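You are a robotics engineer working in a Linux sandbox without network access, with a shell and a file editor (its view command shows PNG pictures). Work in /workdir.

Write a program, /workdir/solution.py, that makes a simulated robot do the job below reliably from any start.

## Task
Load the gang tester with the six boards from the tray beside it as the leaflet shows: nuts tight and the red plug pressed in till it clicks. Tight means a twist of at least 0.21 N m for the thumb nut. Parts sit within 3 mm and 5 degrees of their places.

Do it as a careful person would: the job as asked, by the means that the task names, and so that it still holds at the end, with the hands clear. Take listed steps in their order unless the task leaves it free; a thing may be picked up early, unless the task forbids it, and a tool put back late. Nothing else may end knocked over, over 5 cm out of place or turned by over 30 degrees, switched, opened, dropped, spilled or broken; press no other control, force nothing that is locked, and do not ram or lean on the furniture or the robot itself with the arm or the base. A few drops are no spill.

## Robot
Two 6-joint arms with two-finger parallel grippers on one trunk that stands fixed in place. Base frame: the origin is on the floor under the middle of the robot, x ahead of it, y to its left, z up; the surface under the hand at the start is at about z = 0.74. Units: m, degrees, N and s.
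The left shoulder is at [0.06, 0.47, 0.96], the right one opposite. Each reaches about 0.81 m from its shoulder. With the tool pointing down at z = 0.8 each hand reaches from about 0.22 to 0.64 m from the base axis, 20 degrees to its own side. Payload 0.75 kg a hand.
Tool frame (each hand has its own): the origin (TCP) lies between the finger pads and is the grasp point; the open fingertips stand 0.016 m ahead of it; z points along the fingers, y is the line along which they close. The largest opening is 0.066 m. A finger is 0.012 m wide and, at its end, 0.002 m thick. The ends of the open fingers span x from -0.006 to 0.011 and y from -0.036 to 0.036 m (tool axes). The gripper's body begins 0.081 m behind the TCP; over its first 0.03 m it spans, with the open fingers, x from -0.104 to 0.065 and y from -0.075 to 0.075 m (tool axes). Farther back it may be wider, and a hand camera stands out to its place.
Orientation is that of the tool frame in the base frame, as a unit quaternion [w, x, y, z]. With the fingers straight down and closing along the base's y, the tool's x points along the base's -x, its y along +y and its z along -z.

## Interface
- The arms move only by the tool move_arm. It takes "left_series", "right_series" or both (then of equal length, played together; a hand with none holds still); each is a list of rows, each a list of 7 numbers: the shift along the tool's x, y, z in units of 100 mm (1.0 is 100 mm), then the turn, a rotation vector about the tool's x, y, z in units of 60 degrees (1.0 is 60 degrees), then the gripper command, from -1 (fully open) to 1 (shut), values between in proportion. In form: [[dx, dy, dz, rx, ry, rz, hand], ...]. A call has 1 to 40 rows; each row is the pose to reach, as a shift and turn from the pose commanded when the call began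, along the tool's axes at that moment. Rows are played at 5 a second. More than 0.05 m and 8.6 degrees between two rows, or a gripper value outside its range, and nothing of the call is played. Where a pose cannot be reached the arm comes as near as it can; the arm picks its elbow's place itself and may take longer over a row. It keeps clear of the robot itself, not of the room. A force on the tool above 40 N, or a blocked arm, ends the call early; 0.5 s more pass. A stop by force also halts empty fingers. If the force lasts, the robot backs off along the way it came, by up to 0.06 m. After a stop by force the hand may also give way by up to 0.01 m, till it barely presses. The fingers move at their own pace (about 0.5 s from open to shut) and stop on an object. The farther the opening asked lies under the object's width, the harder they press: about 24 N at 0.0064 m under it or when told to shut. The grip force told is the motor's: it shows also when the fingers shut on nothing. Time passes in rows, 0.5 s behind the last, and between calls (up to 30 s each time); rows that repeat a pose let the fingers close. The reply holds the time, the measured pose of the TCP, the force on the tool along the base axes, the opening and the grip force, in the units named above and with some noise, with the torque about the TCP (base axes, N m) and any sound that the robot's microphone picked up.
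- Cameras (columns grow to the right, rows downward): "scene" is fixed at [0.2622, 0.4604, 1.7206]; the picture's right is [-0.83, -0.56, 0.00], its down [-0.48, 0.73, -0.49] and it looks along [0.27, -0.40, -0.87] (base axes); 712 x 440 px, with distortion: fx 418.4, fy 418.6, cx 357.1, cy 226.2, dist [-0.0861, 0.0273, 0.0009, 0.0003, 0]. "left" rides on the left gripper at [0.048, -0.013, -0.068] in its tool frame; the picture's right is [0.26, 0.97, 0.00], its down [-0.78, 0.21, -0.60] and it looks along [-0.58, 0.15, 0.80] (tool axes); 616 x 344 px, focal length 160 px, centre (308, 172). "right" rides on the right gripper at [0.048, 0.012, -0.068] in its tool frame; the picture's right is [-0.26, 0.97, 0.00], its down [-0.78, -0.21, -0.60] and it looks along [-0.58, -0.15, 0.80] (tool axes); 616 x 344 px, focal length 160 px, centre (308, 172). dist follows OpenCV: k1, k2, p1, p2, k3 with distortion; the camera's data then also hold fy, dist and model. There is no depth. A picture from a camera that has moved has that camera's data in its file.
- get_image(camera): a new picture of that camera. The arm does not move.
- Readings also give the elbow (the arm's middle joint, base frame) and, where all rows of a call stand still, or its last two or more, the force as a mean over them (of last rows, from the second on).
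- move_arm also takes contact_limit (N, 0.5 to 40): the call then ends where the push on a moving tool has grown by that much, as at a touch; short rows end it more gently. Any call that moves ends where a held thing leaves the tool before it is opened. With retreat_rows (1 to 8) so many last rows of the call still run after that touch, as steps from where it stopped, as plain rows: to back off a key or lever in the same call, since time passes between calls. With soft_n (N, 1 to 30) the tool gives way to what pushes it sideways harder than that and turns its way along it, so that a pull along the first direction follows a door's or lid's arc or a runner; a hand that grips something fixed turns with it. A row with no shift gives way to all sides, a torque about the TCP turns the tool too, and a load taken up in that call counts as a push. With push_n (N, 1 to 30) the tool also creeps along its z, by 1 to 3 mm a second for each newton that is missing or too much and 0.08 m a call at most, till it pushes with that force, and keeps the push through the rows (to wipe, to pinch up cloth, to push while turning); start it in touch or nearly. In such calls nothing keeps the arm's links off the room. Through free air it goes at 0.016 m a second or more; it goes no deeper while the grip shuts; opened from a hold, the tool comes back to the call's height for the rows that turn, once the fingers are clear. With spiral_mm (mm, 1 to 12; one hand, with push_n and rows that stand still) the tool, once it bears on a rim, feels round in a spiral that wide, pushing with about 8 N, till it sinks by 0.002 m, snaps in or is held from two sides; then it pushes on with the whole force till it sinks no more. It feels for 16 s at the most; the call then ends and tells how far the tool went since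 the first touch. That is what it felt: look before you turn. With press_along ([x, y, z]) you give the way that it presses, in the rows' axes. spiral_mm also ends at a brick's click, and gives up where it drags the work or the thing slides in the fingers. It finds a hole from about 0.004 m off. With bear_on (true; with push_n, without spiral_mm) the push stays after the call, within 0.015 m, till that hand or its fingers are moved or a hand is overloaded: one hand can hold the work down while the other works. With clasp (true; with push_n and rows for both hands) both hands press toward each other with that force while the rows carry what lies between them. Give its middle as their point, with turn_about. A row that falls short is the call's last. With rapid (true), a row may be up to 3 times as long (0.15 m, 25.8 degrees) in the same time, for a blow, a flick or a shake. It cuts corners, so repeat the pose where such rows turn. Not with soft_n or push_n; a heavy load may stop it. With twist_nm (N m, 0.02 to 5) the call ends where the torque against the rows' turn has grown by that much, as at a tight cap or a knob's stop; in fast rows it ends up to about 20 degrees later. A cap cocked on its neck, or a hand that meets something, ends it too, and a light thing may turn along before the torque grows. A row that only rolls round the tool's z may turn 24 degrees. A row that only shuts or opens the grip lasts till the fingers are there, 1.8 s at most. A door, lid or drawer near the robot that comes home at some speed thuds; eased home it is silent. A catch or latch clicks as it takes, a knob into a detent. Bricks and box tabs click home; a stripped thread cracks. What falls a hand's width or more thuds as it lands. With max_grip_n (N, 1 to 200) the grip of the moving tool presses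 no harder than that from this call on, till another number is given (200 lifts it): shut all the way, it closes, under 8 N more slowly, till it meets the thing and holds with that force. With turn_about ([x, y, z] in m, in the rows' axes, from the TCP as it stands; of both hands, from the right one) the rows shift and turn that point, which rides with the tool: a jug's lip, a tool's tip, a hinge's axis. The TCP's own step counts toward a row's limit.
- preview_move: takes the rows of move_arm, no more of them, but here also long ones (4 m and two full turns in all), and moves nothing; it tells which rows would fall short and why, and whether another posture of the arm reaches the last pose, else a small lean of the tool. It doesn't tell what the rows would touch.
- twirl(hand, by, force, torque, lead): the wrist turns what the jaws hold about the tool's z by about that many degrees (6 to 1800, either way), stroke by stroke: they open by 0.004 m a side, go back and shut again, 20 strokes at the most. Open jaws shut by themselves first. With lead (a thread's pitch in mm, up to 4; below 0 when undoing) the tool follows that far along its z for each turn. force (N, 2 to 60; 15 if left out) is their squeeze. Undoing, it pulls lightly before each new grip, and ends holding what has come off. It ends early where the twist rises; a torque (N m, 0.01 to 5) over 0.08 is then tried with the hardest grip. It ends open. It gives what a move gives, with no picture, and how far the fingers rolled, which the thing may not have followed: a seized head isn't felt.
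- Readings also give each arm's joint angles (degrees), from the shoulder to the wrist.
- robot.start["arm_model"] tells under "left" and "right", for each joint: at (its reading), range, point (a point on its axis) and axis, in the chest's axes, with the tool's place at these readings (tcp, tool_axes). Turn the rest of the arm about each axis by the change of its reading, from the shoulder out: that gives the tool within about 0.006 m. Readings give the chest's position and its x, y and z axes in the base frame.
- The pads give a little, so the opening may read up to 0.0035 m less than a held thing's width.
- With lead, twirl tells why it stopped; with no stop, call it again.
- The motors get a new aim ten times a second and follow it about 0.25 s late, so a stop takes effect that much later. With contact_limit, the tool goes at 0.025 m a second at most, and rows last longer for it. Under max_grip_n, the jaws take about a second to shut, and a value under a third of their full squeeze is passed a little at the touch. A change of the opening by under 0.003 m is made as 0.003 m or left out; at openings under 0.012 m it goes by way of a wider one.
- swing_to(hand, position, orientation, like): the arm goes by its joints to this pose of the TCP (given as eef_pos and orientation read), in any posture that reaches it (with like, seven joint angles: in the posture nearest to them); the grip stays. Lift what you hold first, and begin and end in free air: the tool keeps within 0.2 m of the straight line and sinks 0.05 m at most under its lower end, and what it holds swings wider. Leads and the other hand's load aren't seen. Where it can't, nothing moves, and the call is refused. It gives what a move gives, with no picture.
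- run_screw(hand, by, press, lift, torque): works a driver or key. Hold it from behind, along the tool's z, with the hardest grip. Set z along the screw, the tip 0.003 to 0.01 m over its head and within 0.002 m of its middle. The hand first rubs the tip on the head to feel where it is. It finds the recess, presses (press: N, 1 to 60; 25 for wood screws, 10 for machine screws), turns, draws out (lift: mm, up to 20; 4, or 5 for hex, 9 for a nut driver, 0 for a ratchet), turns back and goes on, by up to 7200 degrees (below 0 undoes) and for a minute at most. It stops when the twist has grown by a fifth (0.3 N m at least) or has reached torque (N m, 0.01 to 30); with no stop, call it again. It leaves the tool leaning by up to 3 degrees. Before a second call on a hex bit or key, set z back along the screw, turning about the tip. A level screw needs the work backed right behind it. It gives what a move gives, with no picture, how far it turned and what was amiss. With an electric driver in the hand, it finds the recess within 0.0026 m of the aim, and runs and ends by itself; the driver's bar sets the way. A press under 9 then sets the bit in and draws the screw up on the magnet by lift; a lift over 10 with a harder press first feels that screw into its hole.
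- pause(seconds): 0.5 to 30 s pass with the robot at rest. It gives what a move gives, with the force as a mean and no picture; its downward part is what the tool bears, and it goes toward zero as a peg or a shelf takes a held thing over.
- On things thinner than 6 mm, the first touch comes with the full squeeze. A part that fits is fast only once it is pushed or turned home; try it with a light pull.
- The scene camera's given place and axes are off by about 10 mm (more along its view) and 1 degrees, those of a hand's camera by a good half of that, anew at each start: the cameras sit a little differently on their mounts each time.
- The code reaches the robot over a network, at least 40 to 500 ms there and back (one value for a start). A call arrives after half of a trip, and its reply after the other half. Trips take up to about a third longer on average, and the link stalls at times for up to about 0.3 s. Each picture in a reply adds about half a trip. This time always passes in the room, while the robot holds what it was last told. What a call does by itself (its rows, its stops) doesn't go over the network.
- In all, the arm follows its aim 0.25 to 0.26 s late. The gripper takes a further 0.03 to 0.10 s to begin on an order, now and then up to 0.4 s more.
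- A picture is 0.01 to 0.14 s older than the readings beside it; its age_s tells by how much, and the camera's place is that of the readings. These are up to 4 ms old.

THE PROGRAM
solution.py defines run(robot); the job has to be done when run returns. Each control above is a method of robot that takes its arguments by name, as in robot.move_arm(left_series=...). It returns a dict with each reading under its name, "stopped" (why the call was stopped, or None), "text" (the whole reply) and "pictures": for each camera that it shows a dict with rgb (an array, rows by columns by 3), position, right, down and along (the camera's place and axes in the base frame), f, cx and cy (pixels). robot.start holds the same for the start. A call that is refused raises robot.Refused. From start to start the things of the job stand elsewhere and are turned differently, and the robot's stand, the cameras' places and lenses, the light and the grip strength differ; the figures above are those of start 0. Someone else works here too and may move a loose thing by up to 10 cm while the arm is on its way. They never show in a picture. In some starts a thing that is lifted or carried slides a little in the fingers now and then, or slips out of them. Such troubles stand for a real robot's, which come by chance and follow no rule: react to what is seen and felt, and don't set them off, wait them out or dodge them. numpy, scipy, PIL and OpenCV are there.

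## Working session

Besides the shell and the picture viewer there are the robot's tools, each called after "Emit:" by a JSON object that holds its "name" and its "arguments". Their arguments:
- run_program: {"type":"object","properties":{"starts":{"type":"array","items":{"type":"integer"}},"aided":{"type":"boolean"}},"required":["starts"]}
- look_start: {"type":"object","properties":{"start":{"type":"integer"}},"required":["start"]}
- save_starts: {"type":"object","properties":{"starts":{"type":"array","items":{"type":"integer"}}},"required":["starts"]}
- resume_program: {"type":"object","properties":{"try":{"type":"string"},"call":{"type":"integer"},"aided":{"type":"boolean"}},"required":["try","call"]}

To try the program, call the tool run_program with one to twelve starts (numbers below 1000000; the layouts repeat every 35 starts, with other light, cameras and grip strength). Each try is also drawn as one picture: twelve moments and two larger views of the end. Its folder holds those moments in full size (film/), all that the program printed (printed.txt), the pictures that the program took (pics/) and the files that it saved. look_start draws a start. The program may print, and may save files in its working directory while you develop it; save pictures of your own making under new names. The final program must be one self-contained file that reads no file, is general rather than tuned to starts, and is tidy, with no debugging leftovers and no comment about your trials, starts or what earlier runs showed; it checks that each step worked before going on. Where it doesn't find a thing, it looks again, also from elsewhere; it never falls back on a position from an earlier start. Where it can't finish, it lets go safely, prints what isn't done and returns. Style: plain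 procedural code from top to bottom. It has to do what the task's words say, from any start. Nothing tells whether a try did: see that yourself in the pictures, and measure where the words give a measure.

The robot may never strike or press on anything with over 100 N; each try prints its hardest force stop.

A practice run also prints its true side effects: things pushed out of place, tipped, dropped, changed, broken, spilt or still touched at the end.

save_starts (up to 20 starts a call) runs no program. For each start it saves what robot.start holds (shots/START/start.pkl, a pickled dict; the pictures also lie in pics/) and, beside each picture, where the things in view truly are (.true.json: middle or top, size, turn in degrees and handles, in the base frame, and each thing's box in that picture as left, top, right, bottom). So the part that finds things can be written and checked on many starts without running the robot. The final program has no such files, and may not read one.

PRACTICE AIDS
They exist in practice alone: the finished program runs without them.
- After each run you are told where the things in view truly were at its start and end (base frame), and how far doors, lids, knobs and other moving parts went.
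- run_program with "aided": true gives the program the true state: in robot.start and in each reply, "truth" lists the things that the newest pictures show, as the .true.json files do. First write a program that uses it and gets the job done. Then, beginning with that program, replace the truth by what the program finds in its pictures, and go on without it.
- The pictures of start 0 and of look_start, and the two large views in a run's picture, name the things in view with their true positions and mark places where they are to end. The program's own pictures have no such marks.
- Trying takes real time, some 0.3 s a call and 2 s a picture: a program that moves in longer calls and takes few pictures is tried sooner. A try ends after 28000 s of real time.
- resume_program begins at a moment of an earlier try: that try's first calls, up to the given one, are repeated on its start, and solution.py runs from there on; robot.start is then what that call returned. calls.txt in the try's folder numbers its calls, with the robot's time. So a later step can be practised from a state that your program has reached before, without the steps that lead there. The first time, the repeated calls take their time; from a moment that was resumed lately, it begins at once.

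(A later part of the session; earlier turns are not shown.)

View /workdir/v/end_scene.png

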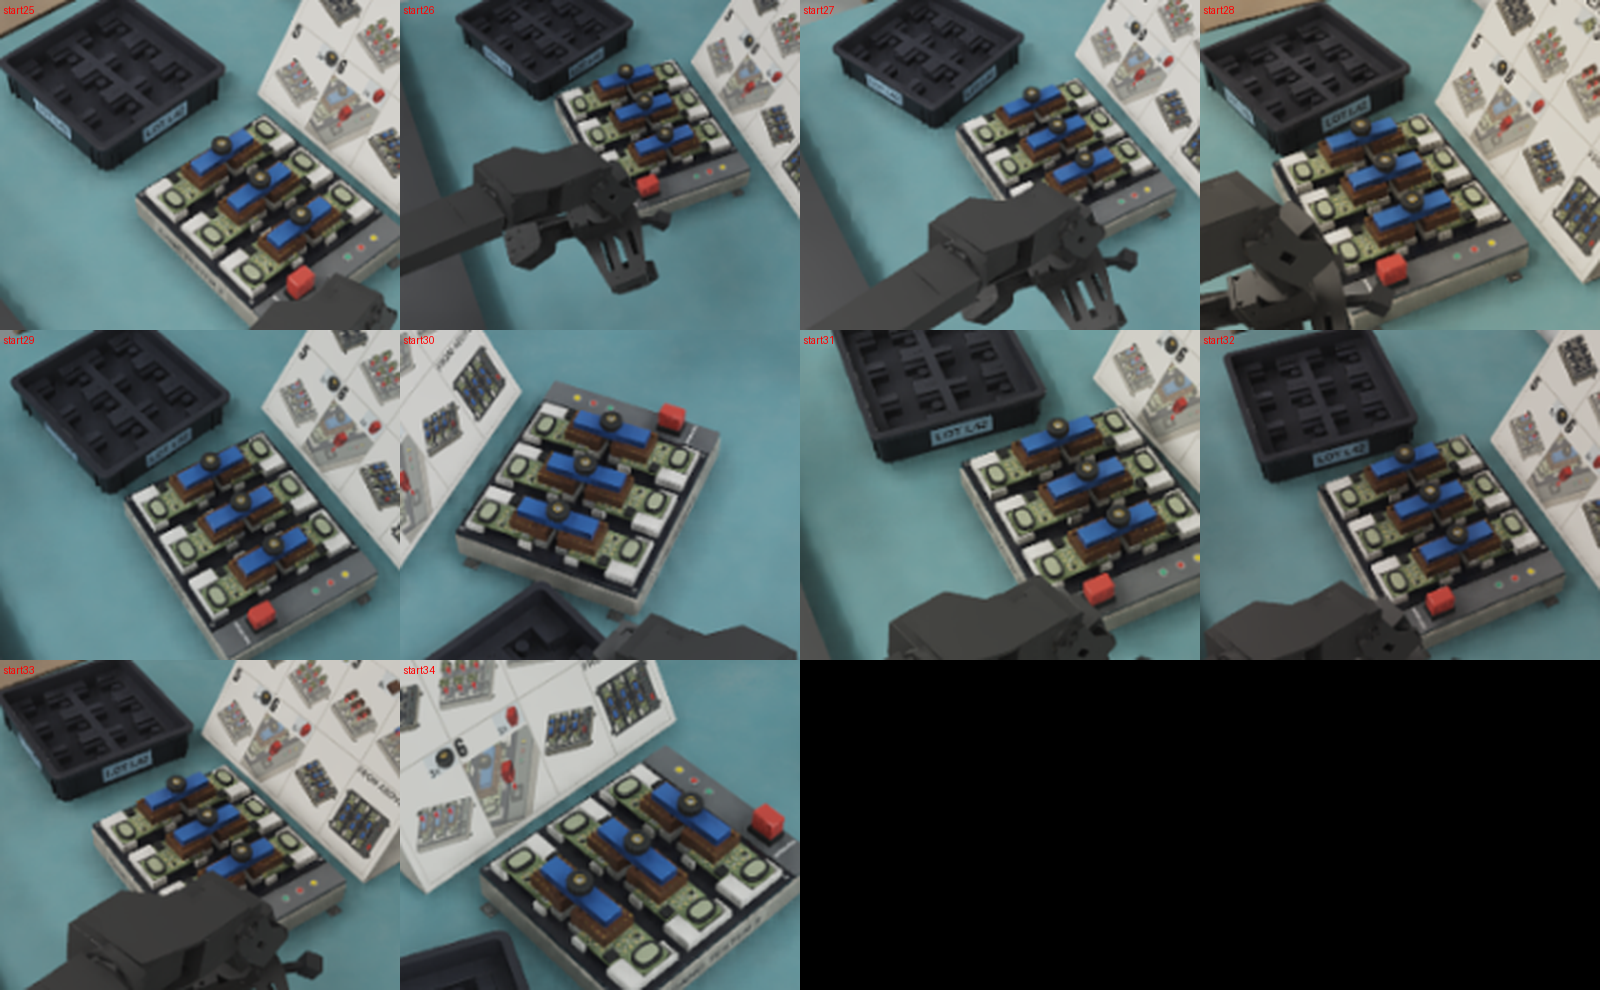

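View /workdir/v/end_hand.png

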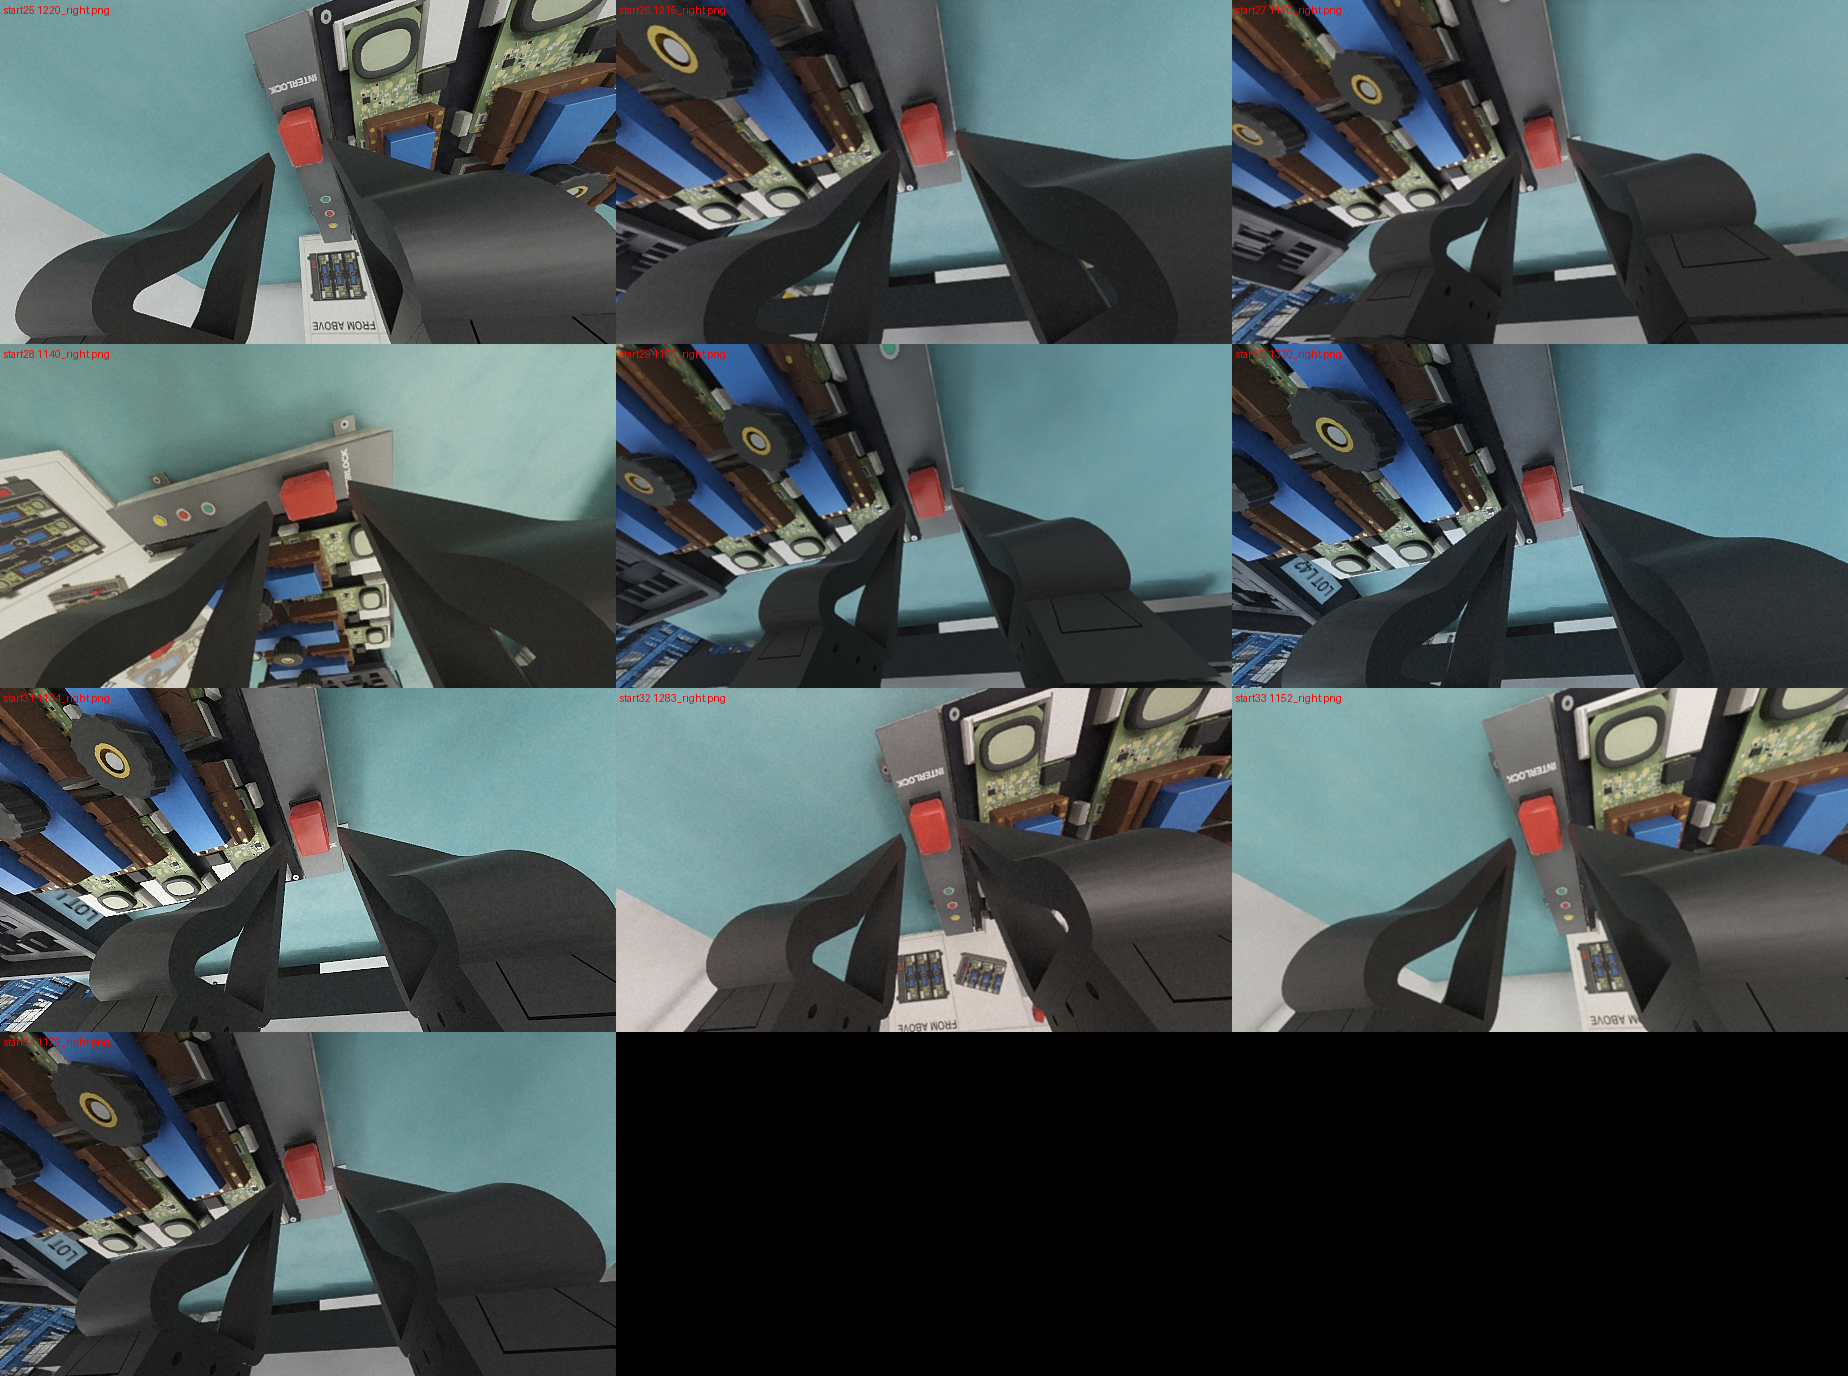

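```bash
cd /workdir; for d in runs/039_* runs/040_*; do echo "$d slips=$(grep -c 'left the tool' $d/printed.txt) slid=$(grep -c 'slid too far' $d/printed.txt) moved=$(grep -c 'not where it was' $d/printed.txt) same=$(cmp -s $d/solution.py solution.py && echo yes || echo no) | $(grep -v -e 'left the tool' -e 'slid too far' -e 'not where it was' $d/printed.txt | tr '\n' ';' | cut -c1-200)"; done; grep -nE "\bopen\(|pickle|truth|imwrite|imread|np\.(load|save)|^import|^from" solution.py; python3 -m py_compile solution.py && echo compiles
```

```text
runs/039_start25 slips=1 slid=0 moved=1 same=yes | a bar does not show where it was let go;done: boards, heads and bars seated, nuts tight, plug clicked in;
runs/039_start26 slips=2 slid=0 moved=0 same=yes | done: boards, heads and bars seated, nuts tight, plug clicked in;
runs/039_start27 slips=0 slid=0 moved=0 same=yes | done: boards, heads and bars seated, nuts tight, plug clicked in;
runs/039_start28 slips=0 slid=0 moved=1 same=yes | done: boards, heads and bars seated, nuts tight, plug clicked in;
runs/040_start29 slips=2 slid=0 moved=0 same=yes | done: boards, heads and bars seated, nuts tight, plug clicked in;
runs/040_start30 slips=1 slid=2 moved=1 same=yes | no room to take a bar;done: boards, heads and bars seated, nuts tight, plug clicked in;
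runs/040_start31 slips=1 slid=0 moved=0 same=yes | done: boards, heads and bars seated, nuts tight, plug clicked in;
runs/040_start32 slips=3 slid=1 moved=2 same=yes | done: boards, heads and bars seated, nuts tight, plug clicked in;
runs/040_start33 slips=0 slid=0 moved=0 same=yes | done: boards, heads and bars seated, nuts tight, plug clicked in;
runs/040_start34 slips=0 slid=0 moved=1 same=yes | done: boards, heads and bars seated, nuts tight, plug clicked in;
6:from contextlib import suppress
7:from itertools import islice, product
8:from types import SimpleNamespace as Record
10:import cv2
11:import numpy as np
12:from scipy.spatial import ConvexHull
13:from scipy.spatial.transform import Rotation
compiles
```

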